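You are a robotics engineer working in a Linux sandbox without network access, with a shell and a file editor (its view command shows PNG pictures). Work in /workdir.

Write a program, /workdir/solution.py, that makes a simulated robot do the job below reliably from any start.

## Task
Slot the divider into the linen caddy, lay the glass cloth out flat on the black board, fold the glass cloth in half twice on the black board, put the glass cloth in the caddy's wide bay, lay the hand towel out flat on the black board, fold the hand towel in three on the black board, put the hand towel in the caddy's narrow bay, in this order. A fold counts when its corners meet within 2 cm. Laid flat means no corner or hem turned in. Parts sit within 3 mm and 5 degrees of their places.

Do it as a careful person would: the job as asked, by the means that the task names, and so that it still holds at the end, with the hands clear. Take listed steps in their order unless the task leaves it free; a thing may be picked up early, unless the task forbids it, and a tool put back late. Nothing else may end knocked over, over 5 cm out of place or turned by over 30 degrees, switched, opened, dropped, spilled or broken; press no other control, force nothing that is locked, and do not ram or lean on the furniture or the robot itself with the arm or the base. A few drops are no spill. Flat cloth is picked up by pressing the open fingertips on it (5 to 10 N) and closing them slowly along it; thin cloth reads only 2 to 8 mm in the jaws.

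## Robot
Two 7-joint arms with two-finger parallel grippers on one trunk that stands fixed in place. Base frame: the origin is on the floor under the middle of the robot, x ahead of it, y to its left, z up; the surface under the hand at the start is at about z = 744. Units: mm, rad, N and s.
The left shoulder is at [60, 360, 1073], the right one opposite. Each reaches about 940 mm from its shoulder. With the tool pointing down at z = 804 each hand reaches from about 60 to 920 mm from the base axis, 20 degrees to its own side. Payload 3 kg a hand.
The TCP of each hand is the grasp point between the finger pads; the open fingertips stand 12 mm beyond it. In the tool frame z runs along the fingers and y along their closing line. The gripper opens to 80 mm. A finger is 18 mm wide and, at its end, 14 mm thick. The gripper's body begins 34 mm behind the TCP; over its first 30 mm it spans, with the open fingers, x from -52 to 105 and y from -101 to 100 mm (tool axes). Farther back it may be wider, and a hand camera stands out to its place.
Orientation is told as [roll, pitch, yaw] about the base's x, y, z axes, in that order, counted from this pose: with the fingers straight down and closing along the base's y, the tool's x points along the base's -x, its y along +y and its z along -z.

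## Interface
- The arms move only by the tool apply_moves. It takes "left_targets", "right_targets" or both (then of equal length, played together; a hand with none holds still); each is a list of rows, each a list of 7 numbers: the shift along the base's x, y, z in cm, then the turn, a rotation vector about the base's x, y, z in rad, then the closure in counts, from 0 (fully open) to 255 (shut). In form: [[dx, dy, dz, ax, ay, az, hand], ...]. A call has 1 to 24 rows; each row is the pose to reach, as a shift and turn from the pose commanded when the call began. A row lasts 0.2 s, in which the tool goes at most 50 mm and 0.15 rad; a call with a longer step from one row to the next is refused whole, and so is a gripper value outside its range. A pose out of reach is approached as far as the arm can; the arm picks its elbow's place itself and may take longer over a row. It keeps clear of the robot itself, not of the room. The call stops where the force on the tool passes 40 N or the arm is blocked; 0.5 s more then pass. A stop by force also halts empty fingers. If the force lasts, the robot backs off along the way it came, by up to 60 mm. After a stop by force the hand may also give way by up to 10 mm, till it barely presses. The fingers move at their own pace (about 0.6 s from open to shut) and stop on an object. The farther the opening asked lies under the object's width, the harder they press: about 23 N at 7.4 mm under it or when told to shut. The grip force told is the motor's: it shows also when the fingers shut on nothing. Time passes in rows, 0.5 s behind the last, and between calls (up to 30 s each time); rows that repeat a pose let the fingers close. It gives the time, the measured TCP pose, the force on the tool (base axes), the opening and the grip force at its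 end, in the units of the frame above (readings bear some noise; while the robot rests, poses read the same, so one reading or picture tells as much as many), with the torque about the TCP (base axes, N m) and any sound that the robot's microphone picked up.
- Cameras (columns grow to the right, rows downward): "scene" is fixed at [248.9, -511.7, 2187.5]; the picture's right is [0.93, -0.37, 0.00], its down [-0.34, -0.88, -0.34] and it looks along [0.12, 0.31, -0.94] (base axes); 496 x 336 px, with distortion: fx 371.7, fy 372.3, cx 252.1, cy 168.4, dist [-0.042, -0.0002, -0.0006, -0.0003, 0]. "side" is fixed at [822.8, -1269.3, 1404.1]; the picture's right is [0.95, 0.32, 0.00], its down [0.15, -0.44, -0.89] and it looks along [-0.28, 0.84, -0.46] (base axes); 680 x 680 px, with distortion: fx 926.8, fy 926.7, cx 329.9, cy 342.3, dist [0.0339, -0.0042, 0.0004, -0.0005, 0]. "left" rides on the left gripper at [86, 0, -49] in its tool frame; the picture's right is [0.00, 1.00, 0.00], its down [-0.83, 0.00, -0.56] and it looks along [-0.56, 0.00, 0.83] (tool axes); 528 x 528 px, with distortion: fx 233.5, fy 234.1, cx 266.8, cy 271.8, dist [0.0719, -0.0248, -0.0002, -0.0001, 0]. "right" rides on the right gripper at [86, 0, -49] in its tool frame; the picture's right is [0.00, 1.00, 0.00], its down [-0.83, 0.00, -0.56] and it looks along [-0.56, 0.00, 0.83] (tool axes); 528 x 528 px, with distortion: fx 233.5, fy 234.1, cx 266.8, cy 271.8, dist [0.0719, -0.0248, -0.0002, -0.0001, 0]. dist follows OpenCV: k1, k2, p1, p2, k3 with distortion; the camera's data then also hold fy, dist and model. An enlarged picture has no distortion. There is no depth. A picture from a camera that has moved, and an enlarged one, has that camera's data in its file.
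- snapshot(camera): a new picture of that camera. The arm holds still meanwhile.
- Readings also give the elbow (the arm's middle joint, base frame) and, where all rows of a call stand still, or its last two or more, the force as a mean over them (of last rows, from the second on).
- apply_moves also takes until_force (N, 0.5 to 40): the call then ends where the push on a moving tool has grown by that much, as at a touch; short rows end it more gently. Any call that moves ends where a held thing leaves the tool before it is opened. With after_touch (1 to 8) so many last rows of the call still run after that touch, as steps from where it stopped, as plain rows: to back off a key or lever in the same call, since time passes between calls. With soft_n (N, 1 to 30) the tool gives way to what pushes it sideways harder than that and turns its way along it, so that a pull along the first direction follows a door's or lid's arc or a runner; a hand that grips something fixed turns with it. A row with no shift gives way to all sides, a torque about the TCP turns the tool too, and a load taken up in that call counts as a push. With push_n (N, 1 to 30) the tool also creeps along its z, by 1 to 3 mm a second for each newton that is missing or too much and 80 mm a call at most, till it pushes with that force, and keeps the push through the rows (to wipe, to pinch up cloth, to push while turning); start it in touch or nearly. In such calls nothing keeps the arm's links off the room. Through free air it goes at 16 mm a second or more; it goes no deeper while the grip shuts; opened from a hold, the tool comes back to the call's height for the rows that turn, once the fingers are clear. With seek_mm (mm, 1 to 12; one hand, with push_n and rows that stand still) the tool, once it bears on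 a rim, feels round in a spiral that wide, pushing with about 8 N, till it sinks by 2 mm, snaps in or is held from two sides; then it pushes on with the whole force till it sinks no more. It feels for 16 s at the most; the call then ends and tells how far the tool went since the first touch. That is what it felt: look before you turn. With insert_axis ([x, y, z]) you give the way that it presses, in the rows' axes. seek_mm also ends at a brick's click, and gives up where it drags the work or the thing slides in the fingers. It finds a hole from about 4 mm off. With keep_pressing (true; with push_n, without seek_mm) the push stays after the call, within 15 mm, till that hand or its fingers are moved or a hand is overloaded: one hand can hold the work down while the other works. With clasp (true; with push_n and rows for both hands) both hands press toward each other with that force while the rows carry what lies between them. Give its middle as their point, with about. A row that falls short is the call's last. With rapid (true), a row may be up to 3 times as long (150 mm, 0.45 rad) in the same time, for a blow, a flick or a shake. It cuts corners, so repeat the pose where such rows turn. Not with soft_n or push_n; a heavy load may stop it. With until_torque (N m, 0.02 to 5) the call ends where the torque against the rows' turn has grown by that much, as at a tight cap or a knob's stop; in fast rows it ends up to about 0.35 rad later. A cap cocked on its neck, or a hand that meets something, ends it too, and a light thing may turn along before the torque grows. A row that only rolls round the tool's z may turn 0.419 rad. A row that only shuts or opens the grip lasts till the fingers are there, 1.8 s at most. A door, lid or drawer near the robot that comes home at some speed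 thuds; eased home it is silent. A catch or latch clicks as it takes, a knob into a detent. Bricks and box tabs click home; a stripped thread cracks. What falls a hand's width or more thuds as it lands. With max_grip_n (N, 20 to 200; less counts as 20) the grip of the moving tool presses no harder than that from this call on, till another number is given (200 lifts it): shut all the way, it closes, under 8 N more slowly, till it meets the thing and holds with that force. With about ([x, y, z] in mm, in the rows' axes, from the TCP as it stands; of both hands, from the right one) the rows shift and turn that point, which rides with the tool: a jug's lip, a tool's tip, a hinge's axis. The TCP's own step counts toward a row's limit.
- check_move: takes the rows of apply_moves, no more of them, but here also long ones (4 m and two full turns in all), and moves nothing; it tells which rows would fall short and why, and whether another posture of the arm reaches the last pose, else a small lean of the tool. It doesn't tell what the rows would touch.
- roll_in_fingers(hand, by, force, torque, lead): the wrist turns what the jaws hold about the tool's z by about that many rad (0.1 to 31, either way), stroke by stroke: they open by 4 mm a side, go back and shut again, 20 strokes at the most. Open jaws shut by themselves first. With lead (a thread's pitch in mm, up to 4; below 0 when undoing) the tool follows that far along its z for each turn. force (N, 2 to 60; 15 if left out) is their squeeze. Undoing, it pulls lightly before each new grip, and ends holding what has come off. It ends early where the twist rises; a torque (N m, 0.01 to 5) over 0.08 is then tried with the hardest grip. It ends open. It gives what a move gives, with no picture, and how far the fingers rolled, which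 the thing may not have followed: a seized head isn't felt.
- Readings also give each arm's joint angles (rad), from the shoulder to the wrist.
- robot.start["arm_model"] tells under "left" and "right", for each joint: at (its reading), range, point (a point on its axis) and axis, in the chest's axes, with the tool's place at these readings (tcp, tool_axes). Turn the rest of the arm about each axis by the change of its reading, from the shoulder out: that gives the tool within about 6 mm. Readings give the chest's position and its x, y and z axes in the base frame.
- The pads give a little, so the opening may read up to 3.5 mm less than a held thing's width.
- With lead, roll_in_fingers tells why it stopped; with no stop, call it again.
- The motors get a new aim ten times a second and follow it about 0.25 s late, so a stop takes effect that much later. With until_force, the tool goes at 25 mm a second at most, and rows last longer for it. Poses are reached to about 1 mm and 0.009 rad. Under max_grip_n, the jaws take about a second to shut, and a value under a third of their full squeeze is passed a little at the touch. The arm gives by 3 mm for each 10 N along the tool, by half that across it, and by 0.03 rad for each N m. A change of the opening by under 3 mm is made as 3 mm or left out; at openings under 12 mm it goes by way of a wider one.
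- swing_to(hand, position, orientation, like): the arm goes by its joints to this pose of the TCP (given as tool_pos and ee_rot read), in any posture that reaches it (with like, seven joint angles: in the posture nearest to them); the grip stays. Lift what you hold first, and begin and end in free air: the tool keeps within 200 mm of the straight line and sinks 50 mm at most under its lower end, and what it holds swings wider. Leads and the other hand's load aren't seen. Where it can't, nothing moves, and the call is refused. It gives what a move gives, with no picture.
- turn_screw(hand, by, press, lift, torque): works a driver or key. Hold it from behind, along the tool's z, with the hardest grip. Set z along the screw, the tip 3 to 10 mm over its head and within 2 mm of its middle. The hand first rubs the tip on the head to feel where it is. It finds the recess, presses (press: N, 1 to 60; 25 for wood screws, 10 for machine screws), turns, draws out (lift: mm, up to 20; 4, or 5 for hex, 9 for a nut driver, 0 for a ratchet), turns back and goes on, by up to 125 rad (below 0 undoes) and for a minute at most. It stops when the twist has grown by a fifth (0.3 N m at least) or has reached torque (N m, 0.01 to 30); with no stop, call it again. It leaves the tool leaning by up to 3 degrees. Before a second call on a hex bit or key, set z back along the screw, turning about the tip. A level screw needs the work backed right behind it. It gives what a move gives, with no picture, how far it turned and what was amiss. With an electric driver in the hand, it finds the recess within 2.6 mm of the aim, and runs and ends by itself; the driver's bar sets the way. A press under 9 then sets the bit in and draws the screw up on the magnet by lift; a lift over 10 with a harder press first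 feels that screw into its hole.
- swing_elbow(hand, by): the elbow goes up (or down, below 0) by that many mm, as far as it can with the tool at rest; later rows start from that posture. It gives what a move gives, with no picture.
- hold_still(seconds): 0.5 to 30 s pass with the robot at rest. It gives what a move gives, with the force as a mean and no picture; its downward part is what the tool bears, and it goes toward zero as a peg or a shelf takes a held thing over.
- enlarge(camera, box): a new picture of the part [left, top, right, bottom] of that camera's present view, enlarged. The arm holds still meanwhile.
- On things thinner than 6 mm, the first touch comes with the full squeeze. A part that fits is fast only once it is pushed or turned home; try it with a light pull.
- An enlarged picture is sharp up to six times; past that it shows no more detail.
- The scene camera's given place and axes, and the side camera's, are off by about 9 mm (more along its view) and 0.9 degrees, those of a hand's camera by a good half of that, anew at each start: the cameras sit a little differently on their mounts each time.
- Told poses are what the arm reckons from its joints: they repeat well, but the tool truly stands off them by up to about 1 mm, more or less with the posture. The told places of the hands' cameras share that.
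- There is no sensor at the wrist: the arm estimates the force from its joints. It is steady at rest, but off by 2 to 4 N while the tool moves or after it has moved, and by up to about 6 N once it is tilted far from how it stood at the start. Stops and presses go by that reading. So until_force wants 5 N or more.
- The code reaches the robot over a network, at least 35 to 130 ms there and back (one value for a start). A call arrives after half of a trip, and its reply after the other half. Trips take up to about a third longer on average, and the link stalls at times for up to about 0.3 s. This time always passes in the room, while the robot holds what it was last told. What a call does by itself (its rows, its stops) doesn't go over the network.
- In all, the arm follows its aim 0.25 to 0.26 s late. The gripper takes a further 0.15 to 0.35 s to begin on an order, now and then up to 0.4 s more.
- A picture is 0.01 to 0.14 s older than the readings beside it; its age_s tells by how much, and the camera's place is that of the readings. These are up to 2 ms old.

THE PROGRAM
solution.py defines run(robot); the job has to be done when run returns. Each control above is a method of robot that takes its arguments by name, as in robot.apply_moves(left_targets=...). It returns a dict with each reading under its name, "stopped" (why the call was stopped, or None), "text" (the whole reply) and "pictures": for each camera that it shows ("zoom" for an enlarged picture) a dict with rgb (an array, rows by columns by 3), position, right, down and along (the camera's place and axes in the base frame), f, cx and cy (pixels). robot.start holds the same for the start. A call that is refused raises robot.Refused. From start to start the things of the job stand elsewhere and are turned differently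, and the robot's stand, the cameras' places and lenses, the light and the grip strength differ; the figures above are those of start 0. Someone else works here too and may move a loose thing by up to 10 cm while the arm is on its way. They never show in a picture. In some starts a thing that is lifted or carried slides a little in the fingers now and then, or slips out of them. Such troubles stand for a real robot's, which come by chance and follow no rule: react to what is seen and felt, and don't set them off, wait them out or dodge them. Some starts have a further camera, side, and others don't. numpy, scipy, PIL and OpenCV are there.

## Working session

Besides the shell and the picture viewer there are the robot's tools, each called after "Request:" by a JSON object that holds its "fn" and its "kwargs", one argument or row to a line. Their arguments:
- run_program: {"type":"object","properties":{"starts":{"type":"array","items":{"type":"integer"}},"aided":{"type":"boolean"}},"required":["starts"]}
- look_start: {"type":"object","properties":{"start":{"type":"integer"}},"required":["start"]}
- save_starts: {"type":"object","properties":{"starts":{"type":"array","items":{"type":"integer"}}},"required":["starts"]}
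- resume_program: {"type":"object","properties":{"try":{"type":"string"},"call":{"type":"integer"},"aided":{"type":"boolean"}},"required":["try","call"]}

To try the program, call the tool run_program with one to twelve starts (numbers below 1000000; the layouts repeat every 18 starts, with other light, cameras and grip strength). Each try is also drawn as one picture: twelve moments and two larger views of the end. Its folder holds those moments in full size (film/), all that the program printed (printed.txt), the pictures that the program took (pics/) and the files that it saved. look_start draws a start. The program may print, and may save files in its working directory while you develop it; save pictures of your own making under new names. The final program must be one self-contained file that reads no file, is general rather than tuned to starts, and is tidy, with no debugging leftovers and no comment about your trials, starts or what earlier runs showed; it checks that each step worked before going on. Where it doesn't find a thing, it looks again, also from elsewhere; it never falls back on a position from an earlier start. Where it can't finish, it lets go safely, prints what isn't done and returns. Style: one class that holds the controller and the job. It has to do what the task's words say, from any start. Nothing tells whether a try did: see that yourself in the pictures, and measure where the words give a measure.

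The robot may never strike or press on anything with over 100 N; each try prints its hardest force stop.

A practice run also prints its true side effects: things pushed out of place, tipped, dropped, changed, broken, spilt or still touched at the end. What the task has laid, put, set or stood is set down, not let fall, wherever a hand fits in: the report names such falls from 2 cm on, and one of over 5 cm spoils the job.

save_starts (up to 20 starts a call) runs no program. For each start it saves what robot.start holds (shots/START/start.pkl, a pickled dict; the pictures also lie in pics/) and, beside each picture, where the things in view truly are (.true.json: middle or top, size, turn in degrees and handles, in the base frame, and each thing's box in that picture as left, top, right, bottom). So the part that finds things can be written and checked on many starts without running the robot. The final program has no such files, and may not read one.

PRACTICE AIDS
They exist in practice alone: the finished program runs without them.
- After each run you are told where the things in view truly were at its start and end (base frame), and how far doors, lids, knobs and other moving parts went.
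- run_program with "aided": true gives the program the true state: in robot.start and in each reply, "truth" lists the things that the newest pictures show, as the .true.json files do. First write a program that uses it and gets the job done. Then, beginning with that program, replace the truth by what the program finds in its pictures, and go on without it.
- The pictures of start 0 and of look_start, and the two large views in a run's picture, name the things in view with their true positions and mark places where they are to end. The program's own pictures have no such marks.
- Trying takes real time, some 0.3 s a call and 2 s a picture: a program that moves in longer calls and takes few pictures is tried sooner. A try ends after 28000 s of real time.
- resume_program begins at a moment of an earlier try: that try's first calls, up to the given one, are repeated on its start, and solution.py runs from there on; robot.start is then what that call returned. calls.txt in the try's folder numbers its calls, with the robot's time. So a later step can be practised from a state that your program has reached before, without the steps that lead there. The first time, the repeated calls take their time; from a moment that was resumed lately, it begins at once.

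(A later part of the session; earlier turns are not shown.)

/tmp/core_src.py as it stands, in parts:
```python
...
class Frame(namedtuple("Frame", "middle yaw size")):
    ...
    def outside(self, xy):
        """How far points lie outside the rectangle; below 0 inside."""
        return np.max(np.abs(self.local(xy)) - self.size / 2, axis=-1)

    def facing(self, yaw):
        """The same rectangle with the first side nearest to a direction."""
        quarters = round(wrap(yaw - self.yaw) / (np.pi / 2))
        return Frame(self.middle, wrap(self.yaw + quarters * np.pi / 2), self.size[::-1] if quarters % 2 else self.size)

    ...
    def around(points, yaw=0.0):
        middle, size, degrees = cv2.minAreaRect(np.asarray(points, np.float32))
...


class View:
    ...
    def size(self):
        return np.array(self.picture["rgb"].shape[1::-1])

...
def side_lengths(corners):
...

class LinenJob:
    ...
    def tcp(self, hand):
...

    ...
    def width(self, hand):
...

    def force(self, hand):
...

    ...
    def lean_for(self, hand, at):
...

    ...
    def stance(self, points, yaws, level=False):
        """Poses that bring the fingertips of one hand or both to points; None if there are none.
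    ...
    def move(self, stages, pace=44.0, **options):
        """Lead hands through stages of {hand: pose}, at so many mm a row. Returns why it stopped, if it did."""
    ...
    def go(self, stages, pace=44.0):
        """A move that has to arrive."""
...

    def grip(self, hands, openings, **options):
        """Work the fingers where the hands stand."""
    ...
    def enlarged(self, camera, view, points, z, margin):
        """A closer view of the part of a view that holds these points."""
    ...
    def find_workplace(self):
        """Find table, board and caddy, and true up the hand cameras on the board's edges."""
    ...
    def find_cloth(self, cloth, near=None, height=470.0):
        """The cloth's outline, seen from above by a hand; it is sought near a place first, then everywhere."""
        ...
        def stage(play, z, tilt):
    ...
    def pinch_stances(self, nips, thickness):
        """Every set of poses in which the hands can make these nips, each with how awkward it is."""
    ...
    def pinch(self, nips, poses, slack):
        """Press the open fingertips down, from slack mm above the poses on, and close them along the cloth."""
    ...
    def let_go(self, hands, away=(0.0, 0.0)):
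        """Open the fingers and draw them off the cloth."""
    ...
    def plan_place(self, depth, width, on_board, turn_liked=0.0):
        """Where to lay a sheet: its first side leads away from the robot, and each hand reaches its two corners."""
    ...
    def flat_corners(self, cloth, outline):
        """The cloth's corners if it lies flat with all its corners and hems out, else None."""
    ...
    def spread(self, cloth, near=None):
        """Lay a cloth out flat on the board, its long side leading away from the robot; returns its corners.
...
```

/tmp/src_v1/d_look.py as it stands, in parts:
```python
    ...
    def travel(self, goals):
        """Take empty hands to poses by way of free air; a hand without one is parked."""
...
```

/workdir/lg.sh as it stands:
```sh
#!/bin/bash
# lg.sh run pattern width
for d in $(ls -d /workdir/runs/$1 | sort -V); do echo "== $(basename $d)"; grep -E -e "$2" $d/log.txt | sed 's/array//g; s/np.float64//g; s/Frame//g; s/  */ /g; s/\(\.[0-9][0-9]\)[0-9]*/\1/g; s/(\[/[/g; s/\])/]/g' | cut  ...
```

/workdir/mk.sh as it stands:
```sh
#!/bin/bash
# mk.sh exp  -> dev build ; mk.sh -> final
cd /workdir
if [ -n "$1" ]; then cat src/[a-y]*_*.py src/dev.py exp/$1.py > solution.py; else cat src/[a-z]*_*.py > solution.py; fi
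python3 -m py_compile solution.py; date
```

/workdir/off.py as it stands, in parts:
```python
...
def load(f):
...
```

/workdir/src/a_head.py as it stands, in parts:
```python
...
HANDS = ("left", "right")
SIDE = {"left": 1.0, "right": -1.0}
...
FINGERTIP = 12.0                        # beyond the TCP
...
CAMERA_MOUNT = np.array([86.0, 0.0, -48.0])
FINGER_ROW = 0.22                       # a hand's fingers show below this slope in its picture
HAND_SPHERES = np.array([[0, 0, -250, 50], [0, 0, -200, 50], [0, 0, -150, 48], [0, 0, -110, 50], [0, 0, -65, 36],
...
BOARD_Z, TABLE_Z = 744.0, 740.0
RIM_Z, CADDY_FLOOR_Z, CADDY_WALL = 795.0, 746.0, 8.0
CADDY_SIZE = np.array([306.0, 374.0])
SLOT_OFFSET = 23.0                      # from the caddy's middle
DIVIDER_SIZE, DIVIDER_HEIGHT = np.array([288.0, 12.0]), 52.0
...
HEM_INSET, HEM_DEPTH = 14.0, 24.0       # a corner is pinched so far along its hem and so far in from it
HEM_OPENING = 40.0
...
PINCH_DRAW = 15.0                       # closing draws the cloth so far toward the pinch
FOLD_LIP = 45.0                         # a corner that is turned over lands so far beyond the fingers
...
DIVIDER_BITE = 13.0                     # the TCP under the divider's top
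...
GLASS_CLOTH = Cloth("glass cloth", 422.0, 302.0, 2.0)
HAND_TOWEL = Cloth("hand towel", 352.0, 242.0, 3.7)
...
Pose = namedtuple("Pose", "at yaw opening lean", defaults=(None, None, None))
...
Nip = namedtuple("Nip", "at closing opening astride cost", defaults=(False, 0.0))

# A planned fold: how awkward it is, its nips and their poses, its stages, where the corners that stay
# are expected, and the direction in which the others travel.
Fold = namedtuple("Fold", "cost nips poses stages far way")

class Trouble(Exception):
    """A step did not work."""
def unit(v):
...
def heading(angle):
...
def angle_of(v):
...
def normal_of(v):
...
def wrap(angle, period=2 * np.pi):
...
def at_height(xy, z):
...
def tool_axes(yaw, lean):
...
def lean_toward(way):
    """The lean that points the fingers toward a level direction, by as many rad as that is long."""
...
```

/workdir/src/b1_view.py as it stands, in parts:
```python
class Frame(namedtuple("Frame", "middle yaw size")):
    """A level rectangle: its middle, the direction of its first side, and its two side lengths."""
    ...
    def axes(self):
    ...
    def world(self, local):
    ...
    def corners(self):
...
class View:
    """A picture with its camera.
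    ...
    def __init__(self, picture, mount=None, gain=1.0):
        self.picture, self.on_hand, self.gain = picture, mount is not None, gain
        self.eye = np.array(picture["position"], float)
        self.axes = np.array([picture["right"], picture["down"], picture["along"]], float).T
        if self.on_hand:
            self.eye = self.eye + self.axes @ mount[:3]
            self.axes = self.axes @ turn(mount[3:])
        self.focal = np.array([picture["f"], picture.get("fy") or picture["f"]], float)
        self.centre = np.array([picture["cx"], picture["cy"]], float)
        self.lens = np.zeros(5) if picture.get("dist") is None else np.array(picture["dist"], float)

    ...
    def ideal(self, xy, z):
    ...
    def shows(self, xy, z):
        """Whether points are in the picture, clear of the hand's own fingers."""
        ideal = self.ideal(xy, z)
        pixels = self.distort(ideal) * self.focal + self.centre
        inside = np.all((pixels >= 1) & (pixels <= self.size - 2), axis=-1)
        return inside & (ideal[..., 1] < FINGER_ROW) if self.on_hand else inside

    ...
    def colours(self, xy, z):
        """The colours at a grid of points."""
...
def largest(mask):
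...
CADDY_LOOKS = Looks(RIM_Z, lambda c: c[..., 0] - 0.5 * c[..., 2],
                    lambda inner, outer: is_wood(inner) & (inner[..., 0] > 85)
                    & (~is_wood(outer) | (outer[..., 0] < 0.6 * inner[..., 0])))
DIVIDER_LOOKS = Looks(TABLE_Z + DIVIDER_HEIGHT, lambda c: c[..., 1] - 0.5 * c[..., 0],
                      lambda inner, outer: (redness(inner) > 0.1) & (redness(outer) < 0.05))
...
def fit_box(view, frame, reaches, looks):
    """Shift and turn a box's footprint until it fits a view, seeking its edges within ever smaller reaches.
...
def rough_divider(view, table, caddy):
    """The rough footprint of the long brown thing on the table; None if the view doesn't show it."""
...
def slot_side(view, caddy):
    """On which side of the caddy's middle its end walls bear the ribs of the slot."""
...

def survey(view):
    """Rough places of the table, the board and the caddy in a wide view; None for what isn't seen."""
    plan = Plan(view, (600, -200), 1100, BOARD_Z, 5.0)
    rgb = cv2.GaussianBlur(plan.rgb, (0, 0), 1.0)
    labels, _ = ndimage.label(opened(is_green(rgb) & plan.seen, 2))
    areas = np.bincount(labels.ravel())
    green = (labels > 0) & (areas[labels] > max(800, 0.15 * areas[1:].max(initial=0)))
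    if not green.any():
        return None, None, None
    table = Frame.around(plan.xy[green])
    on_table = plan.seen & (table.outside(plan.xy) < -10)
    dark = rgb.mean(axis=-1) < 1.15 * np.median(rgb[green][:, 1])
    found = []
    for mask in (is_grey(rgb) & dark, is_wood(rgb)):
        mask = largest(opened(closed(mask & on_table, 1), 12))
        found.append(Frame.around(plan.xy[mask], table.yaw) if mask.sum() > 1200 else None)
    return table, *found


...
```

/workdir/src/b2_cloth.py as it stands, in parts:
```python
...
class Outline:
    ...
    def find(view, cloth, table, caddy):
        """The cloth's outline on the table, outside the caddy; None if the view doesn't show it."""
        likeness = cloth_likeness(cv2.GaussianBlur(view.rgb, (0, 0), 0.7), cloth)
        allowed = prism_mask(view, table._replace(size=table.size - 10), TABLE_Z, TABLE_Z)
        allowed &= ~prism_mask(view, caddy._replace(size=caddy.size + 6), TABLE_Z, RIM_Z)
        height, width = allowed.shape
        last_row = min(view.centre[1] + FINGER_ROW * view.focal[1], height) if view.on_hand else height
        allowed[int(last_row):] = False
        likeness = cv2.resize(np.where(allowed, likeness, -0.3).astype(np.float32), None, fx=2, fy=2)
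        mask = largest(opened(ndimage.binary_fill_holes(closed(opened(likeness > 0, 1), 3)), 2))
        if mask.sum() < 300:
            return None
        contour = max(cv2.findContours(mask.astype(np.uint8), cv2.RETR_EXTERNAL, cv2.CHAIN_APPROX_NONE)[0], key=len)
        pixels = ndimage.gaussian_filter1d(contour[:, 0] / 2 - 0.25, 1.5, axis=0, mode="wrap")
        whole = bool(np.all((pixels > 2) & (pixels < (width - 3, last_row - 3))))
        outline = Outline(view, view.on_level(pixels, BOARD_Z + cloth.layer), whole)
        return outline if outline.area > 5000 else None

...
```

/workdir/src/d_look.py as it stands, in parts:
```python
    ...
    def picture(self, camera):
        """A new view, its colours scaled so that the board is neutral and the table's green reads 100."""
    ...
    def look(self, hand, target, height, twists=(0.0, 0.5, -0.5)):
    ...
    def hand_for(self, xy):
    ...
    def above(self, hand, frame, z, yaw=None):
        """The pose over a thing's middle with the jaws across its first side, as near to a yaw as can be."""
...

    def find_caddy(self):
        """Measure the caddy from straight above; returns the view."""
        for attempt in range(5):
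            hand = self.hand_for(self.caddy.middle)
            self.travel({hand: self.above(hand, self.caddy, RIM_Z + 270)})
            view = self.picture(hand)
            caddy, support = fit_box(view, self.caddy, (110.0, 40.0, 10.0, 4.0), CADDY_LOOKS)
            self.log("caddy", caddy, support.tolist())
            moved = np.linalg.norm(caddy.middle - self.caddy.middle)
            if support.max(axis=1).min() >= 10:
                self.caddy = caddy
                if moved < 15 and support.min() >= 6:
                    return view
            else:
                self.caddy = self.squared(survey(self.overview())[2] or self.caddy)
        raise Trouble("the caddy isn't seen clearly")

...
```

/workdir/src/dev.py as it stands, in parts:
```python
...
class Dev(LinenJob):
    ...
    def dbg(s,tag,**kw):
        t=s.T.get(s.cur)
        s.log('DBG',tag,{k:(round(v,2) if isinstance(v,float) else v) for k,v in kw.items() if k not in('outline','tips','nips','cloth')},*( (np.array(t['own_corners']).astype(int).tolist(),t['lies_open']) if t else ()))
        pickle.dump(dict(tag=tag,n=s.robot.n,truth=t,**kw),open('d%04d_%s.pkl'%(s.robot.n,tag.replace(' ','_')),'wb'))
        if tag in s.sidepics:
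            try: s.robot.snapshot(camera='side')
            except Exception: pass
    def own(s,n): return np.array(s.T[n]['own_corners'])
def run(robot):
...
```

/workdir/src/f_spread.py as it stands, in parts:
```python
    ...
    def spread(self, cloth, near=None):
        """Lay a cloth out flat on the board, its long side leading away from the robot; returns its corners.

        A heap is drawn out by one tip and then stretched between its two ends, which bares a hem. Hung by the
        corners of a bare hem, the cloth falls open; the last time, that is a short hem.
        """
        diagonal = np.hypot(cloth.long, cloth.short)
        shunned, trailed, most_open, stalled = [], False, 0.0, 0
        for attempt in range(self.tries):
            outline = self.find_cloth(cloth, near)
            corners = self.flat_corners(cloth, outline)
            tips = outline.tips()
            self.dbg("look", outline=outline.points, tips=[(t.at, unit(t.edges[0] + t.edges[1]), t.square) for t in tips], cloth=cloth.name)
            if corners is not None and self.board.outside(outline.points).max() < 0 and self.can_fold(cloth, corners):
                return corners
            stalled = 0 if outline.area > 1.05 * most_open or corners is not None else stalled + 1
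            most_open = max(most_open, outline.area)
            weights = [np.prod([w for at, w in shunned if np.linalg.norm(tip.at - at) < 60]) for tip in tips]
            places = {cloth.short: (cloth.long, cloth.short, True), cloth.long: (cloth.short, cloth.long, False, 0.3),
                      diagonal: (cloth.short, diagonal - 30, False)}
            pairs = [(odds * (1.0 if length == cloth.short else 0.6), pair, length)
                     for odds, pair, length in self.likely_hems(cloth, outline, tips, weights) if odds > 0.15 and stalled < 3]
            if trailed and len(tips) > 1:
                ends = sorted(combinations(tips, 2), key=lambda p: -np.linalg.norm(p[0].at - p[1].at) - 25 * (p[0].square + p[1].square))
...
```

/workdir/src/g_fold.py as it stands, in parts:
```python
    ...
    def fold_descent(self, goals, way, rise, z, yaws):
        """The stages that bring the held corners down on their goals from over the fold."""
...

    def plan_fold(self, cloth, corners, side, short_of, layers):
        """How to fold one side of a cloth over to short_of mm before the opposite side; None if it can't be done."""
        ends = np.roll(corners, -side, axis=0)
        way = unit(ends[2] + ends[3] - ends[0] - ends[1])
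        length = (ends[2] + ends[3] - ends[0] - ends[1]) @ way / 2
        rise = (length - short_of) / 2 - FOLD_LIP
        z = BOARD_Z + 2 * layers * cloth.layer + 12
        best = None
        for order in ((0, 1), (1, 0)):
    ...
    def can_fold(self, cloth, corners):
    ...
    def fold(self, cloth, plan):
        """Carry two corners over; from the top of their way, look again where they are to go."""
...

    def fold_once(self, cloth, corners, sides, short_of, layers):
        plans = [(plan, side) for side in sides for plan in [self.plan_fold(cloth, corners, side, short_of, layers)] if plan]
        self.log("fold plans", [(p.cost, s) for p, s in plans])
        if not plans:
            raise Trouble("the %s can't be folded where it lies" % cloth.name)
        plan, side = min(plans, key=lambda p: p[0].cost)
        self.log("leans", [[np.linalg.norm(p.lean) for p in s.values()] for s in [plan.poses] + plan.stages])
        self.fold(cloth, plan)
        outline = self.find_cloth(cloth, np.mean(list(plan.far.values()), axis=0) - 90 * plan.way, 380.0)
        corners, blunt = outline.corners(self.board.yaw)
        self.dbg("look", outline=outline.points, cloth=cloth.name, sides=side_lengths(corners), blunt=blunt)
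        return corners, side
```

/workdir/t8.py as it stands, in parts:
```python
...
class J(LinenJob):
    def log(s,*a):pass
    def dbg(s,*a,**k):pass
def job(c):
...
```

View /workdir/view/a.png

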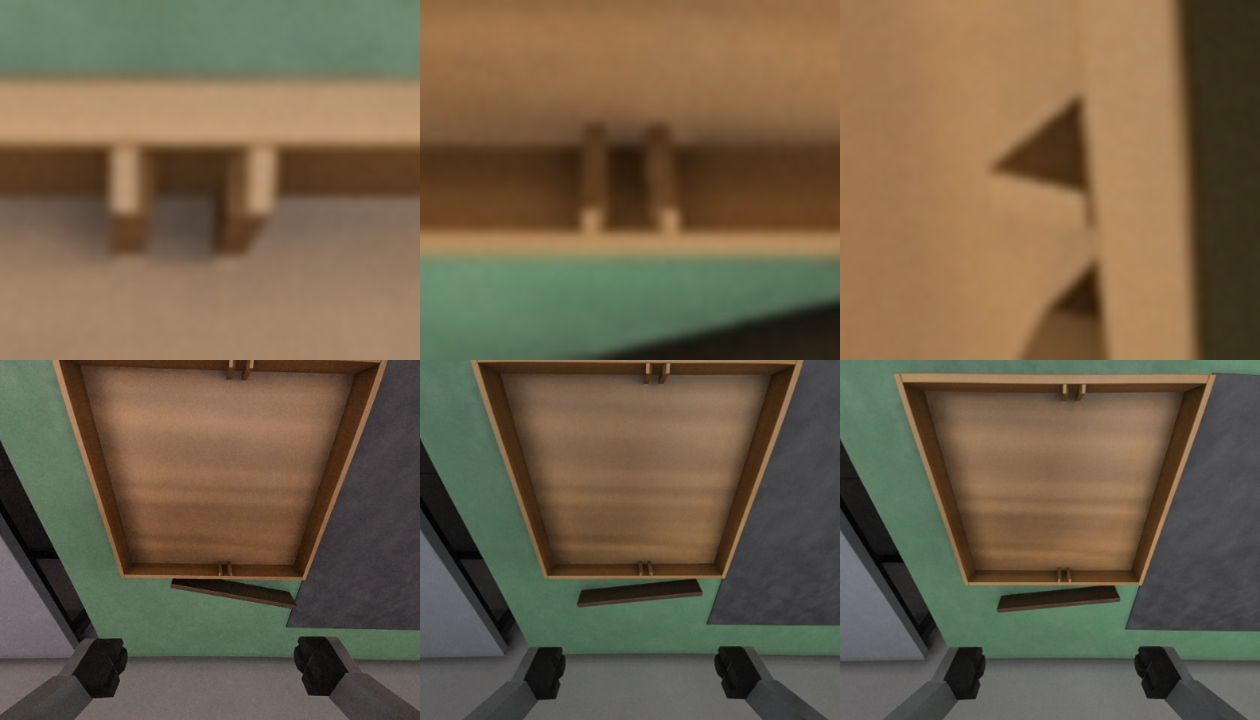

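```bash
cd /workdir && python3 - <<'E'
import re
def sub(f,a,b,n=1):
    s=open(f).read();assert a in s,(f,a);open(f,'w').write(s.replace(a,b) if n==0 else s.replace(a,b,n))
sub('src/d_look.py','''    def find_caddy(self):
        """Measure the caddy from straight above; returns the view."""
        for attempt in range(5):
            hand = self.hand_for(self.caddy.middle)
            self.travel({hand: self.above(hand, self.caddy, RIM_Z + 270)})
            view = self.picture(hand)
''','''    def look_along(self, hand, frame):
        """A view from over a thing's first axis that shows both its ends."""
        pose = self.above(hand, frame, RIM_Z + 270)
        at = pose.at - at_height(50 * heading(pose.yaw), 0.0)
        self.travel({hand: pose._replace(at=at, lean=self.lean_for(hand, at))})
        return self.picture(hand)

    def find_caddy(self):
        """Measure the caddy from straight above; returns the view."""
        for attempt in range(5):
            view = self.look_along(self.hand_for(self.caddy.middle), self.caddy)
''')
sub('src/d_look.py','if moved < 15 and support.min() >= 6:','if moved < 25 and (support.min() >= 6 or attempt > 1):')
sub('src/b1_view.py','''        self.picture, self.on_hand, self.gain = picture, mount is not None, gain
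''','''        self.picture, self.gain = picture, gain
        self.last_row = np.inf if mount is None else FINGER_ROW
''')
sub('src/b1_view.py','        if self.on_hand:\n','        if mount is not None:\n')
sub('src/b1_view.py','return inside & (ideal[..., 1] < FINGER_ROW) if self.on_hand else inside','return inside & (ideal[..., 1] < self.last_row)')
sub('src/b2_cloth.py','min(view.centre[1] + FINGER_ROW * view.focal[1], height) if view.on_hand else height','min(view.centre[1] + view.last_row * view.focal[1], height)')
sub('src/a_head.py',"FINGER_ROW = 0.22                       # a hand's fingers show below this slope in its picture","FINGER_ROW, PALM_ROW = 0.22, 0.68       # a hand's own parts show below these slopes in its picture")
sub('src/b1_view.py','''def survey(view):''','''def divider_in(view, caddy):
    """The footprint of the divider if it stands in the caddy, parallel to the slot; else None."""
    across = np.arange(-150.0, 150.0, 0.5)
    local = np.stack(np.meshgrid(np.linspace(-100, 100, 41), across, indexing="ij"), -1)
    shade = np.percentile(view.colours(caddy.world(local), CADDY_FLOOR_Z + DIVIDER_HEIGHT)[..., 0], 80, axis=0)
    band = across[largest(shade < 0.75 * np.median(shade))]
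    if len(band) < 12:
        return None
    away = np.sign(band.mean() - caddy.local(view.eye)[1])
    offset = away * ((away * band).max() - DIVIDER_SIZE[1] / 2)
    return Frame(caddy.world((0, offset)), caddy.yaw, DIVIDER_SIZE)


def survey(view):''')
E
cat > src/d_z_divider.py <<'E'

    # ------------------------------------------------------------------ the divider

    def find_divider(self, hand, view):
        """Measure the divider from straight above; it is sought in a view first, then all over the table."""
        for place in [None] + [self.table.world((x, y)) for y in (-400, 0, 400) for x in (120, -120)]:
            if place is not None:
                view = self.look(self.hand_for(place), place, 450.0)
            divider = rough_divider(view, self.table, self.caddy)
            for _ in range(3 if divider else 0):
                aim, view = divider.middle, self.look_along(hand, divider)
                divider = rough_divider(view, self.table, self.caddy)
                if divider is None:
                    break
                divider, support = fit_box(view, divider._replace(size=DIVIDER_SIZE), (20.0, 20.0, 6.0), DIVIDER_LOOKS)
                self.log("divider", divider, support.tolist())
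                if np.linalg.norm(divider.middle - aim) < 20 and support[0].max() >= 2 and support[1].min() >= 8:
                    return divider
        raise Trouble("the divider isn't seen standing on the table")

    def still_stands(self, hand, divider):
        """Come down close over the divider; False if it has been moved meanwhile."""
        self.go([{hand: self.above(hand, divider, RIM_Z + 42, self.pose(hand).yaw)}], 70.0)
        seen, support = fit_box(self.picture(hand), divider, (10.0, 4.0), DIVIDER_LOOKS)
        self.log("close look", divider.local(seen.middle), support.tolist())
        return support[1].max() >= 4 and abs(divider.local(seen.middle)[1]) < 3

    def holds_divider(self, hand):
        return self.opening[hand] == 0 and -4.5 < self.width(hand) - DIVIDER_SIZE[1] < 3

    def lift_clear(self, hand):
        self.move([{hand: Pose(at_height(self.tcp(hand), RIM_Z + DIVIDER_HEIGHT + 10))}], 30.0)

    def take_divider(self, hand, divider, top):
        """Grip the divider by the middle of its top edge and lift it; True if it comes along."""
        grasp = self.above(hand, divider, top - DIVIDER_BITE, self.pose(hand).yaw)._replace(opening=40.0)
        if not self.move([{hand: grasp}], 20.0):
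            self.grip([hand], [20.0, 0.0])
            self.log("gripped", self.width(hand), self.state[hand + "_finger_force"], self.force(hand))
        if not self.holds_divider(hand):
            self.grip([hand], [60.0])
        self.lift_clear(hand)
        return self.holds_divider(hand)

    def put_divider_back(self, hand, stand):
        """Stand the divider on the table again, which also sets it level."""
        over = self.above(hand, stand, RIM_Z + DIVIDER_HEIGHT + 25)
        self.move([{hand: Pose(at_height(self.tcp(hand), over.at[2]))}, {hand: over}], 30.0)
        down = self.above(hand, stand, TABLE_Z + DIVIDER_HEIGHT - DIVIDER_BITE - 6, over.yaw)
        self.move([{hand: down}], 5.0, until_force=8.0)
        self.grip([hand], [20.0, 50.0])

    def caddy_unmoved(self, hand):
        view = self.picture(hand)
        view.last_row = PALM_ROW
        seen, support = fit_box(view, self.caddy, (14.0, 6.0), CADDY_LOOKS)
        self.log("hover look", self.caddy.local(seen.middle), support.tolist())
        self.dbg("hover")
        return support.max(axis=1).min() >= 2 and np.linalg.norm(seen.middle - self.caddy.middle) < 12

    def lower_divider(self, hand):
        """Dip one end into its slot, slide it against the wall, level the divider and lower it; True once down."""
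        slot = Frame(self.caddy.world((0, self.slot)), self.caddy.yaw, DIVIDER_SIZE)
        yaw = self.above(hand, slot, RIM_Z + 60).yaw
        ahead = heading(yaw)
        wall = slot.middle - (CADDY_SIZE[0] / 2 - CADDY_WALL) * ahead
        heel = np.array([DIVIDER_SIZE[0] / 2, 0.0, DIVIDER_HEIGHT - DIVIDER_BITE - 12])

        def stages(*steps):
            return [{hand: Pose(at_height(wall + play * ahead, z) - tool_axes(yaw, lean_toward(tilt * ahead)) @ heel,
                                yaw, None, lean_toward(tilt * ahead))} for play, z, tilt in steps]

        if (self.move(stages((5, RIM_Z + 32, 0.0), (5, RIM_Z + 20, 0.07))) or not self.caddy_unmoved(hand)
                or self.move(stages((5, RIM_Z, 0.07)), 4.0, until_force=8.0)
                or self.move(stages((-5, RIM_Z, 0.07), (-5, RIM_Z, 0.06), (-4.2, RIM_Z, 0.05), (-4, RIM_Z, 0.035),
                                    (-4, RIM_Z, 0.02), (-4, RIM_Z, 0.0)), 2.5, until_force=12.0)):
            return False
        self.move(stages((-4, RIM_Z - 15, 0.0), (1.5, CADDY_FLOOR_Z + 16, 0.0)), 5.0, until_force=15.0)
        self.grip([hand], [0.0] * 5, push_n=8.0)
        self.log("lowered", self.tcp(hand), self.force(hand))
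        return self.tcp(hand)[2] < CADDY_FLOOR_Z + DIVIDER_HEIGHT

    def feel_top(self, hand, divider):
        """Press the shut fingers on the divider in the caddy; returns the height of its top."""
        over = self.above(hand, divider, RIM_Z + 75)._replace(opening=0.0)
        self.go([{hand: over}], 70.0)
        self.move([{hand: Pose(at_height(over.at, CADDY_FLOOR_Z + DIVIDER_HEIGHT + FINGERTIP + 3))}], 5.0, until_force=7.0)
        self.grip([hand], [0.0] * 6, push_n=9.0)
        top = self.tcp(hand)[2] - FINGERTIP
        self.log("pressed", top, self.force(hand), self.caddy.local(divider.middle))
        self.move([{hand: Pose(at_height(over.at, top + 40))}])
        self.grip([hand], [40.0])
        return top

    def fit_divider(self):
        stand = None
        for attempt in range(9):
            view = self.find_caddy()
            self.slot = self.slot or SLOT_OFFSET * slot_side(view, self.caddy)
            hand = self.hand_for(self.caddy.middle)
            inside = stand and divider_in(view, self.caddy)
            if inside:
                top = self.feel_top(hand, inside)
                if abs(self.caddy.local(inside.middle)[1] - self.slot) < 5 and abs(top - CADDY_FLOOR_Z - DIVIDER_HEIGHT) < 4:
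                    return
                self.take_divider(hand, inside, top)
            else:
                stand = self.find_divider(hand, view)
                if (self.still_stands(hand, stand) and self.take_divider(hand, stand, TABLE_Z + DIVIDER_HEIGHT)
                        and self.lower_divider(hand)):
                    self.grip([hand], [40.0])
            if self.holds_divider(hand):
                self.put_divider_back(hand, stand)
        raise Trouble("the divider would not go into its slot")
E
./mk.sh e7
cat > ta.py <<'E'
from t8 import *
for r in('0','1','3'):
  for f in sorted(glob.glob('runs/010_start%s/d*hover.pkl'%r)):
    p=load(f.replace('/d0','/p0').replace('_hover',''));e=p['extra'];v=View(p['pic'],e['mount']['right'],e['tint']['right']);v.last_row=PALM_ROW
    c=Frame(*e['caddy']);s,su=fit_box(v,c,(14.,6.),CADDY_LOOKS);print(c.local(s.middle),su.tolist())
for c in((675,-22),(625,-272)):
    j=job(c);pl=j.plan_place(422,302,True);C=pl.corners();print(c,pl,C)
    for h,k in(('right',1),('left',2)):
        at=C[k]-24*pl.axes[0]-SIDE[h]*14*pl.axes[1]
        print(h,np.linalg.norm(at-j.shoulder[h][:2]),[(round(c,2),round(p[h].yaw,2)) for c,p in j.pinch_stances({h:Nip(at,pl.axes[0],40.)},2)])
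E
python3 ta.py
```

```text
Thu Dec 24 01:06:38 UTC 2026
[2.49 0.73] [[0, 16], [0, 8]]
[2.01 1.27] [[0, 15], [0, 8]]
[-0.29  0.3 ] [[0, 15], [4, 9]]
[-5.29  0.78] [[0, 15], [3, 9]]
[-5.89  0.62] [[0, 16], [4, 8]]
(675, -22) Frame(middle=array([640.,  -2.]), yaw=np.float64(0.0), size=array([422, 302])) [[ 429. -153.]
 [ 851. -153.]
 [ 851.  149.]
 [ 429.  149.]]
right 798.2319274496605 [(np.float64(0.72), np.float64(-1.57))]
left 799.2928186841166 [(np.float64(0.72), np.float64(1.57))]
(625, -272) Frame(middle=array([ 615., -257.]), yaw=np.float64(0.2), size=array([422, 302])) [[ 438.21 -446.91]
 [ 851.79 -363.07]
 [ 791.79  -67.09]
 [ 378.21 -150.93]]
right 765.5135218311316 [(np.float64(0.0), np.float64(-1.37)), (np.float64(0.0), np.float64(1.77))]
left 839.0774907798532 []
```

```bash
cd /workdir && python3 - <<'E'
def sub(f,a,b,n=1):
    s=open(f).read();assert a in s,(f,a);open(f,'w').write(s.replace(a,b) if n==0 else s.replace(a,b,n))
open('sub.py','w').write('''def sub(f,a,b,n=1):
    s=open(f).read();assert a in s,(f,a);open(f,'w').write(s.replace(a,b) if n==0 else s.replace(a,b,n))
def rep(f,name,new):
    """replace a def (method or function) by name"""
    import re
    s=open(f).read();m=re.search(r'^( *)def %s\\(.*?(?=^\\1(?:def |@|# ---|class )|^(?:def|class|#) |\\Z)'%name,s,re.S|re.M);assert m,(f,name)
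    tail=re.search(r'\\n*\\Z',m.group(0)).group(0)
    open(f,'w').write(s[:m.start()]+(new.strip('\\n')+tail if new.strip() else '')+s[m.end():])
''')
from sub import *
sub('src/a_head.py','''# A planned fold: how awkward it is, its nips and their poses, its stages, where the corners that stay
# are expected, and the direction in which the others travel.
Fold = namedtuple("Fold", "cost nips poses stages far way")''','''# A planned fold: how awkward it is, its nips and their poses, its stages, where the corners that stay
# are expected, the direction in which the others travel, and the footprint that results.
Fold = namedtuple("Fold", "cost nips poses stages far way after")''')
rep('src/g_fold.py','plan_fold','''
    def plan_fold(self, cloth, corners, side, short_of, layers, least_pull=0.0):
        """How to fold one side of a cloth over to short_of mm before the opposite side; None if it can't be done.

        Where reach calls for it, the lifted cloth is pulled back by some way before it is laid over.
        """
        ends = np.roll(corners, -side, axis=0)
        way = unit(ends[2] + ends[3] - ends[0] - ends[1])
        length = (ends[2] + ends[3] - ends[0] - ends[1]) @ way / 2
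        rise = (length - short_of) / 2 - FOLD_LIP
        z = BOARD_Z + 2 * layers * cloth.layer + 12
        best = None
        for order in ((0, 1), (1, 0)):
            moving, fixed = ({h: ends[k if held else 3 - k] for h, k in zip(HANDS, order)} for held in (True, False))
            across = unit(moving["left"] - moving["right"])
            if abs(wrap(angle_of(across) - 1.25)) > 1.7:
                continue
            nips = {h: Nip(moving[h] - SIDE[h] * (HEM_INSET + 8 * (layers - 1)) * across + (HEM_DEPTH + 3 * (layers - 1))
                           * unit(fixed[h] - moving[h]), way, HEM_OPENING) for h in HANDS}
            aside = {h: (nips[h].at - moving[h]) @ normal_of(way) * normal_of(way) for h in HANDS}
            for cost, poses in self.pinch_stances(nips, layers * cloth.layer):
                yaws = {h: poses[h].yaw for h in HANDS}
                cost += 0.1 * sum(SIDE[h] * heading(yaws[h]) @ across for h in HANDS)
                for pull in np.arange(least_pull, rise + FOLD_LIP, 25.0):
                    if best and cost + pull / 150 > best.cost:
                        break
                    far = {h: fixed[h] - (PINCH_DRAW + pull) * way for h in HANDS}
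                    lifted = 0.45 * rise - pull if pull else 0.7 * rise
                    stages = [self.stance({h: at_height(nips[h].at + lifted * way, z + 0.85 * rise) for h in HANDS}, yaws)]
                    stages += self.fold_descent({h: far[h] - short_of * way + aside[h] for h in HANDS}, way, rise, z, yaws)
                    if all(stages):
                        total = cost + pull / 150 + 2 * sum(np.linalg.norm(p.lean) for p in stages[-1].values())
                        if best is None or total < best.cost:
                            after = [at - back * way for at in far.values() for back in (0, (length + short_of) / 2)]
                            best = Fold(total, nips, poses, stages, far, way, Frame.around(after, angle_of(way)))
        return best
''')
rep('src/g_fold.py','can_fold','''
    def plan_second_fold(self, cloth, corners):
        """The best second fold; the corners are those of a Frame whose first side runs the way of the first fold."""
        sides, layers = ((0, 2), 2) if cloth is GLASS_CLOTH else ((1,), 1)
        plans = [self.plan_fold(cloth, corners, side, 0.0, layers) for side in sides]
        return min(filter(None, plans), key=lambda plan: plan.cost, default=None)

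    def plan_first_fold(self, cloth, corners):
        """The best fold across a flat cloth's length that a second one can follow; None if there is none."""
        short_of = 0.0 if cloth is GLASS_CLOTH else cloth.long / 3 + 5
        options = []
        for side, pull in product(np.argsort(side_lengths(corners))[:2], (0.0, 50.0, 100.0)):
            first = self.plan_fold(cloth, corners, side, short_of, 1, pull)
            second = first and self.plan_second_fold(cloth, first.after.corners())
            self.log("first fold?", side, pull, first and first.cost, second and second.cost)
            if second:
                options.append((first.cost + second.cost, first))
        return min(options, key=lambda option: option[0])[1] if options else None
''')
rep('src/g_fold.py','fold_once','''
    def folded(self, cloth, plan):
        """Make a fold and look at it; returns the outline and its corners."""
        self.log("leans", plan.way, [[np.linalg.norm(p.lean) for p in s.values()] for s in [plan.poses] + plan.stages])
        self.fold(cloth, plan)
        outline = self.find_cloth(cloth, plan.after.middle, 380.0)
        corners, blunt = outline.corners(plan.after.yaw)
        self.dbg("look", outline=outline.points, cloth=cloth.name, sides=side_lengths(corners), blunt=blunt)
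        return outline, corners
''')
sub('src/f_spread.py','''            if corners is not None and self.board.outside(outline.points).max() < 0 and self.can_fold(cloth, corners):
                return corners
''','''            if corners is not None and self.board.outside(outline.points).max() < 0:
                plan = self.plan_first_fold(cloth, corners)
                if plan:
                    return plan
''')
sub('src/f_spread.py','"""Lay a cloth out flat on the board, its long side leading away from the robot; returns its corners.','"""Lay a cloth out flat on the board, where it can be folded; returns the plan of the first fold.')
E
cat > t8.py <<'E'
from off import *
class R:
    start=pickle.load(open('shots/0/start.pkl','rb'))
class J(LinenJob):
    out=[]
    def log(s,*a):
        if a[0]=='first fold?':s.out.append('%d/%d:%s,%s'%(a[1],a[2],*['%.1f'%x if x is not None else '-' for x in a[3:]]))
    def dbg(s,*a,**k):pass
def job(c):
    j=J(R());j.board=Frame(np.array(c,float),0.,np.array([520.,440]));j.caddy=Frame(j.board.world((-95,-433)),0.,CADDY_SIZE);j.table=Frame(j.board.world((55,-58)),0.,np.array([690.,1400]));j.slot=23.;return j
BOARDS=[(525,28),(675,-22),(625,-272),(525,-222),(575,-22),(625,28),(575,-322),(525,-72),(525,-372),(625,-222),(525,-272)]
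if __name__=='__main__':
  for c in BOARDS:
    j=job(c)
    for cl in(GLASS_CLOTH,HAND_TOWEL):
        t=time.time();j.out=[];pl=j.plan_place(cl.long,cl.short,True);p=j.plan_first_fold(cl,pl.corners())
        print(c,cl.name[0],pl.middle-c,'%.2f'%pl.yaw,*j.out,'%.1fs'%(time.time()-t))
E
python3 t8.py; head -20 exp/e6.py
```

```text
(525, 28) g [10. -5.] 0.00 1/0:-0.2,0.6 1/50:0.1,0.8 1/100:0.5,0.9 3/0:-0.0,1.8 3/50:0.3,1.1 3/100:0.6,0.8 1.4s
(525, 28) h [0. 0.] 0.00 1/0:-0.2,-0.2 1/50:0.1,-0.2 1/100:0.5,-0.2 3/0:-0.2,-0.2 3/50:0.1,-0.2 3/100:0.5,-0.2 0.4s
(675, -22) g [-35.  20.] 0.00 1/0:-,- 1/50:-,- 1/100:-,- 3/0:-0.2,- 3/50:0.1,- 3/100:0.5,2.1 1.3s
(675, -22) h [-50.  20.] 0.00 1/0:-0.2,-0.2 1/50:0.1,-0.2 1/100:0.5,-0.2 3/0:-0.2,-0.2 3/50:0.1,-0.2 3/100:0.5,-0.2 0.4s
(625, -272) g [-10.  15.] 0.20 1/0:-,- 1/50:-,- 1/100:-,- 3/0:0.3,- 3/50:0.3,2.4 3/100:0.6,1.5 1.2s
(625, -272) h [-20.   5.] 0.50 3/0:0.5,0.4 3/50:0.9,0.4 3/100:1.2,0.4 1/0:0.4,0.5 1/50:0.8,0.4 1/100:1.1,0.4 1.3s
(525, -222) g [15.  5.] 0.15 1/0:-0.2,0.2 1/50:0.1,0.6 1/100:0.5,0.9 3/0:0.2,1.5 3/50:0.5,1.1 3/100:0.8,0.8 1.6s
(525, -222) h [25. 65.] 0.00 1/0:-0.2,-0.2 1/50:0.1,-0.2 1/100:0.5,-0.2 3/0:-0.2,-0.2 3/50:0.1,-0.2 3/100:0.5,-0.2 0.5s
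(575, -22) g [0. 0.] 0.00 1/0:-0.2,0.4 1/50:0.1,0.6 1/100:0.5,1.0 3/0:-0.0,- 3/50:0.3,1.6 3/100:0.6,0.8 1.5s
(575, -22) h [0. 0.] 0.00 1/0:-0.2,-0.2 1/50:0.1,-0.2 1/100:0.5,-0.2 3/0:-0.2,-0.2 3/50:0.1,-0.2 3/100:0.5,-0.2 0.4s
(625, 28) g [-20. -25.] 0.00 1/0:-0.2,0.8 1/50:0.1,1.1 1/100:0.5,1.3 3/0:-0.0,- 3/50:0.3,- 3/100:0.6,1.4 1.1s
(625, 28) h [-10.   0.] 0.00 1/0:-0.2,-0.2 1/50:0.1,-0.2 1/100:0.5,-0.2 3/0:-0.2,-0.2 3/50:0.1,-0.2 3/100:0.5,-0.2 0.4s
(575, -322) g [-10.  15.] 0.20 1/0:0.4,0.8 1/50:0.8,1.0 1/100:1.1,1.3 3/0:0.1,- 3/50:0.3,2.1 3/100:0.6,1.2 2.6s
(575, -322) h [-20.   5.] 0.45 3/0:0.5,0.4 3/50:0.9,0.4 3/100:1.2,0.4 1/0:0.4,0.5 1/50:0.8,0.4 1/100:1.1,0.4 1.3s
(525, -72) g [15. 35.] 0.00 1/0:-0.2,0.4 1/50:0.1,0.4 1/100:0.5,0.5 3/0:-0.2,- 3/50:0.1,1.0 3/100:0.5,0.4 1.3s
(525, -72) h [0. 0.] 0.00 1/0:-0.2,-0.2 1/50:0.1,-0.2 1/100:0.5,-0.2 3/0:-0.2,-0.2 3/50:0.1,-0.2 3/100:0.5,-0.2 0.6s
(525, -372) g [-10.  15.] 0.20 3/0:0.1,- 3/50:0.3,1.9 3/100:0.6,1.2 1/0:0.3,2.4 1/50:0.6,1.2 1/100:0.9,1.4 2.9s
(525, -372) h [-20.   5.] 0.45 3/0:0.7,0.4 3/50:1.0,0.4 3/100:1.6,0.6 1/0:0.4,0.7 1/50:0.8,0.4 1/100:1.1,0.4 1.4s
(625, -222) g [-10.  10.] 0.20 1/0:0.4,0.5 1/50:0.7,1.0 1/100:1.0,1.4 3/0:0.0,2.9 3/50:0.3,1.5 3/100:0.6,1.3 2.0s
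(625, -222) h [-55.  70.] 0.00 1/0:-0.2,-0.2 1/50:0.1,-0.2 1/100:0.5,-0.2 3/0:-0.2,-0.2 3/50:0.1,-0.2 3/100:0.5,-0.2 0.5s
(525, -272) g [5. 5.] 0.20 1/0:-0.2,0.6 1/50:0.1,0.5 1/100:0.5,0.8 3/0:0.0,1.4 3/50:0.3,0.9 3/100:0.7,0.7 1.8s
(525, -272) h [10. 30.] 0.20 1/0:-0.2,-0.2 1/50:0.1,-0.2 1/100:0.5,-0.2 3/0:-0.2,-0.2 3/50:0.1,-0.2 3/100:0.5,-0.2 0.5s
VAR=0
VARS=[dict(psi=90,a=13,b=24,op=40,dyaw=0,p0=0,p1=0,zr=16),
      dict(psi=45,a=20,b=20,op=40,dyaw=0,p0=0,p1=0,zr=16),
      dict(psi=0,a=24,b=13,op=40,dyaw=0,p0=.5,p1=-.5,zr=16),
      dict(psi=45,a=20,b=20,op=40,dyaw=1.5,p0=0,p1=0,zr=16)]
class Exp(Dev):
    cur='hand towel'
    def shot(s,tag):
        s.log(tag,*[(s.tcp(h),s.width(h),s.force(h)) for h in HANDS])
        if not hasattr(s,'sv'): s.sv=s.picture('side')
        if tag!='off': s.foc=s.tcp('right')
        s.enlarged('side',s.sv,np.array([s.foc[:2]]),s.foc[2]-20,80)
        s.log('   ',s.own(s.cur).astype(int).tolist())
    def fold2(s,C,d,T,psi,a,b,op,dyaw,p0,p1,zr):
        e=unit(C['left']-C['right']);ps={};drift={}
        for h in HANDS:
            inn=-SIDE[h]*e
            xy=C[h]+a*inn+b*d
            closing=np.cos(np.radians(psi))*inn-np.sin(np.radians(psi))*d
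            # camera outward
```

```bash
cd /workdir && sed -i 's/(0.0, 50.0, 100.0)):/(0.0, 50.0, 100.0, 150.0)):/' src/g_fold.py && cat > src/h_stow.py <<'E'

    # ------------------------------------------------------------------ stowing

    def bay(self, cloth):
        """The floor of the wide bay for the glass cloth, of the narrow one for the towel."""
        side = np.sign(self.slot) * (-1 if cloth is GLASS_CLOTH else 1)
        inner = CADDY_SIZE / 2 - CADDY_WALL
        near, far = self.slot + side * DIVIDER_SIZE[1] / 2, side * inner[1]
        return Frame(self.caddy.world((0, (near + far) / 2)), self.caddy.yaw, np.array([2 * inner[0], abs(far - near)]))

    def plan_carry(self, hand, packet, thickness, bay, depth=40.0, opening=50.0, skew=0.0):
        """How to take a folded cloth by one end and lay it along a bay: the nip, its poses and the stages."""
        tail = packet.size[0] - depth
        options = []
        for out, way in product((packet.axes[0], -packet.axes[0]), (bay.axes[0], -bay.axes[0])):
            nip = Nip(packet.middle + (tail - packet.size[0] / 2) * out, heading(angle_of(out) + skew), opening)
            foot = bay.middle - (packet.size[0] / 2 + 12) * way
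            path = [(nip.at - 0.45 * tail * out, BOARD_Z + 0.75 * tail, 0.0), (nip.at - 0.8 * tail * out, RIM_Z + tail + 25, 0.0),
                    (foot + 20 * way, RIM_Z + tail + 25, 1.0), (foot + 20 * way, CADDY_FLOOR_Z + tail - 10, 1.0),
                    (foot + (tail - 40) * way, CADDY_FLOOR_Z + 55, 1.0), (foot + tail * way, CADDY_FLOOR_Z + thickness + 4, 1.0)]
            for (cost, poses), laps in product(self.pinch_stances({hand: nip}, thickness), (-1, 0, 1)):
                swing = wrap(angle_of(way) - angle_of(out)) + 2 * np.pi * laps
                stages = [self.stance({hand: at_height(xy, z)}, {hand: poses[hand].yaw + share * swing}) for xy, z, share in path]
                if all(stages):
                    cost += 0.15 * abs(swing) + sum(np.linalg.norm(stage[hand].lean) for stage in stages + stages[-1:] * 3) / 2
                    options.append((cost, {hand: nip}, poses, stages, way))
        return min(options, key=lambda option: option[0], default=None)
E
cat > ctx.py <<'E'
# ctx.py run call : calibration of an earlier run as a literal for resumed experiments
import sys,glob,pickle,numpy as np
fs=[f for f in sorted(glob.glob('runs/%s/p*.pkl'%sys.argv[1])) if int(f[-8:-4])<=int(sys.argv[2])]
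e=pickle.load(open(fs[-1],'rb'))['extra']
def L(v):
    if isinstance(v,dict):return {k:L(x) for k,x in v.items()}
    if isinstance(v,tuple):return tuple(L(x) for x in v)
    return np.asarray(v).tolist() if v is not None else None
open('exp/ctx.py','w').write('\nCTX=%r\n'%L(e));print(list(e))
E
python3 - <<'E'
from sub import *
sub('mk.sh','src/dev.py exp/$1.py','src/dev.py exp/ctx.py exp/$1.py')
sub('src/dev.py',"    def own(s,n)","""    def restore(s):
        for k,v in CTX.items():
            if isinstance(v,tuple): v=Frame(np.array(v[0]),v[1],np.array(v[2]))
            elif isinstance(v,dict): v={a:np.array(b) for a,b in v.items()}
            setattr(s,k,v)
        s.tint=s.tint or {c:np.ones(3) for c in('left','right','scene')};s.slot=s.slot or 23.
        for h in HANDS:
            s.opening[h]=0. if s.width(h)<16 else s.width(h)
    def zoom(s,at,r=110,cam='side'):
        try:
            if not hasattr(s,'sv'): s.sv=View(s.robot.snapshot(camera=cam)['pictures'][cam])
            s.enlarged(cam,s.sv,np.array([at[:2],at[:2]]),np.array([at[2]-r*.6,at[2]+r*.3]),r)
        except Exception: pass
    def own(s,n)""")
sub('src/dev.py',"""            try: s.robot.snapshot(camera='side')
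            except Exception: pass
""","""            hs=[h for h in HANDS if s.opening[h]==0] or HANDS;c=np.mean([s.tcp(h) for h in hs],0)
            s.zoom(c-[0,0,(c[2]-BOARD_Z)/4],max(130,.6*(c[2]-BOARD_Z),np.linalg.norm(s.tcp(hs[0])-c)+50))
""")
E
python3 ctx.py 006_start1 76
cat > exp/e8.py <<'E'
class Exp(Dev):
    cur='hand towel';sidepics=('fold top','fold down')
    def main(s):
        s.restore();c=HAND_TOWEL
        o=s.find_cloth(c,s.board.middle);C=s.flat_corners(c,o);s.log(C)
        o,C=s.folded(c,s.plan_first_fold(c,C))
        o,C=s.folded(c,s.plan_second_fold(c,C))
E
./mk.sh e8
```

```text
['mount', 'table', 'board', 'caddy']
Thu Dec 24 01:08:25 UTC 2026
```

Request:
{"fn": "resume_program", "kwargs": {
  "try": "006_start1",
  "call": 76,
  "aided": true
}}

```text
start 1: the program ran to its end; ended at 143 s after 3 calls; force stops 0; side effects: none; picture: runs/011_start1/film.png
truly, at the start (base frame, mm): divider middle [819.0, -449.0, 766.0], turned -4.0 degrees; glass cloth middle [584.0, 359.0, 769.0], its own corners [[599.0, 344.0, 741.0], [591.0, 248.0, 748.0], [627.0, 354.0, 741.0], [517.0, 497.0, 741.0]], 17% lying open; black board top [675.0, -22.0, 744.0], turned -90.0 degrees; caddy's wide bay top [580.0, -536.0, 746.0], turned -90.0 degrees; hand towel middle [802.0, 304.0, 761.0], its own corners [[829.0, 296.0, 743.0], [851.0, 204.0, 771.0], [877.0, 267.0, 758.0], [822.0, 449.0, 749.0]], 32% lying open; caddy's narrow bay top [580.0, -351.0, 746.0], turned -90.0 degrees; linen caddy middle [580.0, -455.0, 767.0], turned -90.0 degrees
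truly, at the end (base frame, mm): divider middle [819.0, -449.0, 766.0], turned -4.0 degrees; glass cloth middle [584.0, 359.0, 769.0], its own corners [[599.0, 344.0, 741.0], [591.0, 248.0, 748.0], [627.0, 354.0, 741.0], [517.0, 497.0, 741.0]], 17% lying open; black board top [675.0, -22.0, 744.0], turned -90.0 degrees; caddy's wide bay top [580.0, -536.0, 746.0], turned -90.0 degrees; hand towel middle [668.0, -17.0, 747.0], its own corners [[795.0, -187.0, 748.0], [556.0, -195.0, 752.0], [554.0, 160.0, 757.0], [793.0, 156.0, 747.0]], 97% lying open; caddy's narrow bay top [580.0, -351.0, 746.0], turned -90.0 degrees
```

```bash
cd /workdir; ./lg.sh '011*' . 260
```

```text
== 011_start1
[3 142|3] flat? [-0.6 -4. 2.4 8.3] 3.85 4.29 11.84 1.00 -31.85
[3 142|3] [[ 554.2 -196. ]
 [ 795.5 -187. ]
 [ 796.3 161. ]
 [ 551.9 164.3]]
[3 142|3] first fold? 0 0.0 None None
[3 142|3] first fold? 0 50.0 None None
[3 142|4] first fold? 0 100.0 None None
[3 142|4] first fold? 0 150.0 None None
[3 142|4] first fold? 2 0.0 None None
[3 142|4] first fold? 2 50.0 None None
[3 142|4] first fold? 2 100.0 None None
[3 142|4] first fold? 2 150.0 None None
[3 142|4] EXC Traceback (most recent call last):
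 File "solution.py", line 1585, in run
 try: j.main()
 ~~~~~~^^
 File "solution.py", line 1595, in main
 o,C=s.folded(c,s.plan_first_fold(c,C))
 ~~~~~~~~^^^^^^^^^^^^^^^^^^^^^^^^^^
 File "solution.py", line 1498, in folded
 self.log("leans", plan.way, [[np.linalg.norm(p.lean) for p in s.values()] for s in [plan.poses] + plan.stages]
 ^^^^^^^^
AttributeError: 'NoneType' object has no attribute 'way'
[3 142|4] END
```

```bash
cd /workdir && cat > exp/e9.py <<'E'
VARS=[dict(depth=20,opening=60),dict(depth=42,opening=50),dict(depth=22,opening=66,skew=np.pi/2),dict(depth=30,opening=50)]
class Exp(Dev):
    sidepics=('fold top','fold down','taut','shaken','carry')
    def stow(s,c,o):
        P=Frame.around(o.points);P=P.facing(P.yaw+np.pi/2*np.argmax(P.size));h='right'
        v=VARS[s.k%4];cost,nips,poses,st,way=s.plan_carry(h,P,c.layer*(4 if c is GLASS_CLOTH else 3),s.bay(c),**v)
        s.log('stow',v,cost,way,P)
        s.pinch(nips,poses,6.);s.move(st[:2],30.);s.dbg('carry',w=s.width(h));s.move(st[2:3],30.);s.move(st[3:],22.);s.dbg('carry',w=s.width(h));s.let_go([h],10*way)
        s.look(h,s.bay(c).middle,330);s.dbg('stowed')
    def main(s):
        s.find_workplace()
        s.fit_divider()
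        for c in(GLASS_CLOTH,HAND_TOWEL):
            s.cur=c.name;s.heap=None
            o,C=s.folded(c,s.spread(c))
            o,C=s.folded(c,s.plan_second_fold(c,C))
            s.stow(c,o)
        s.travel({})
E
./mk.sh e9
```

```text
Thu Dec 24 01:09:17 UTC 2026
```

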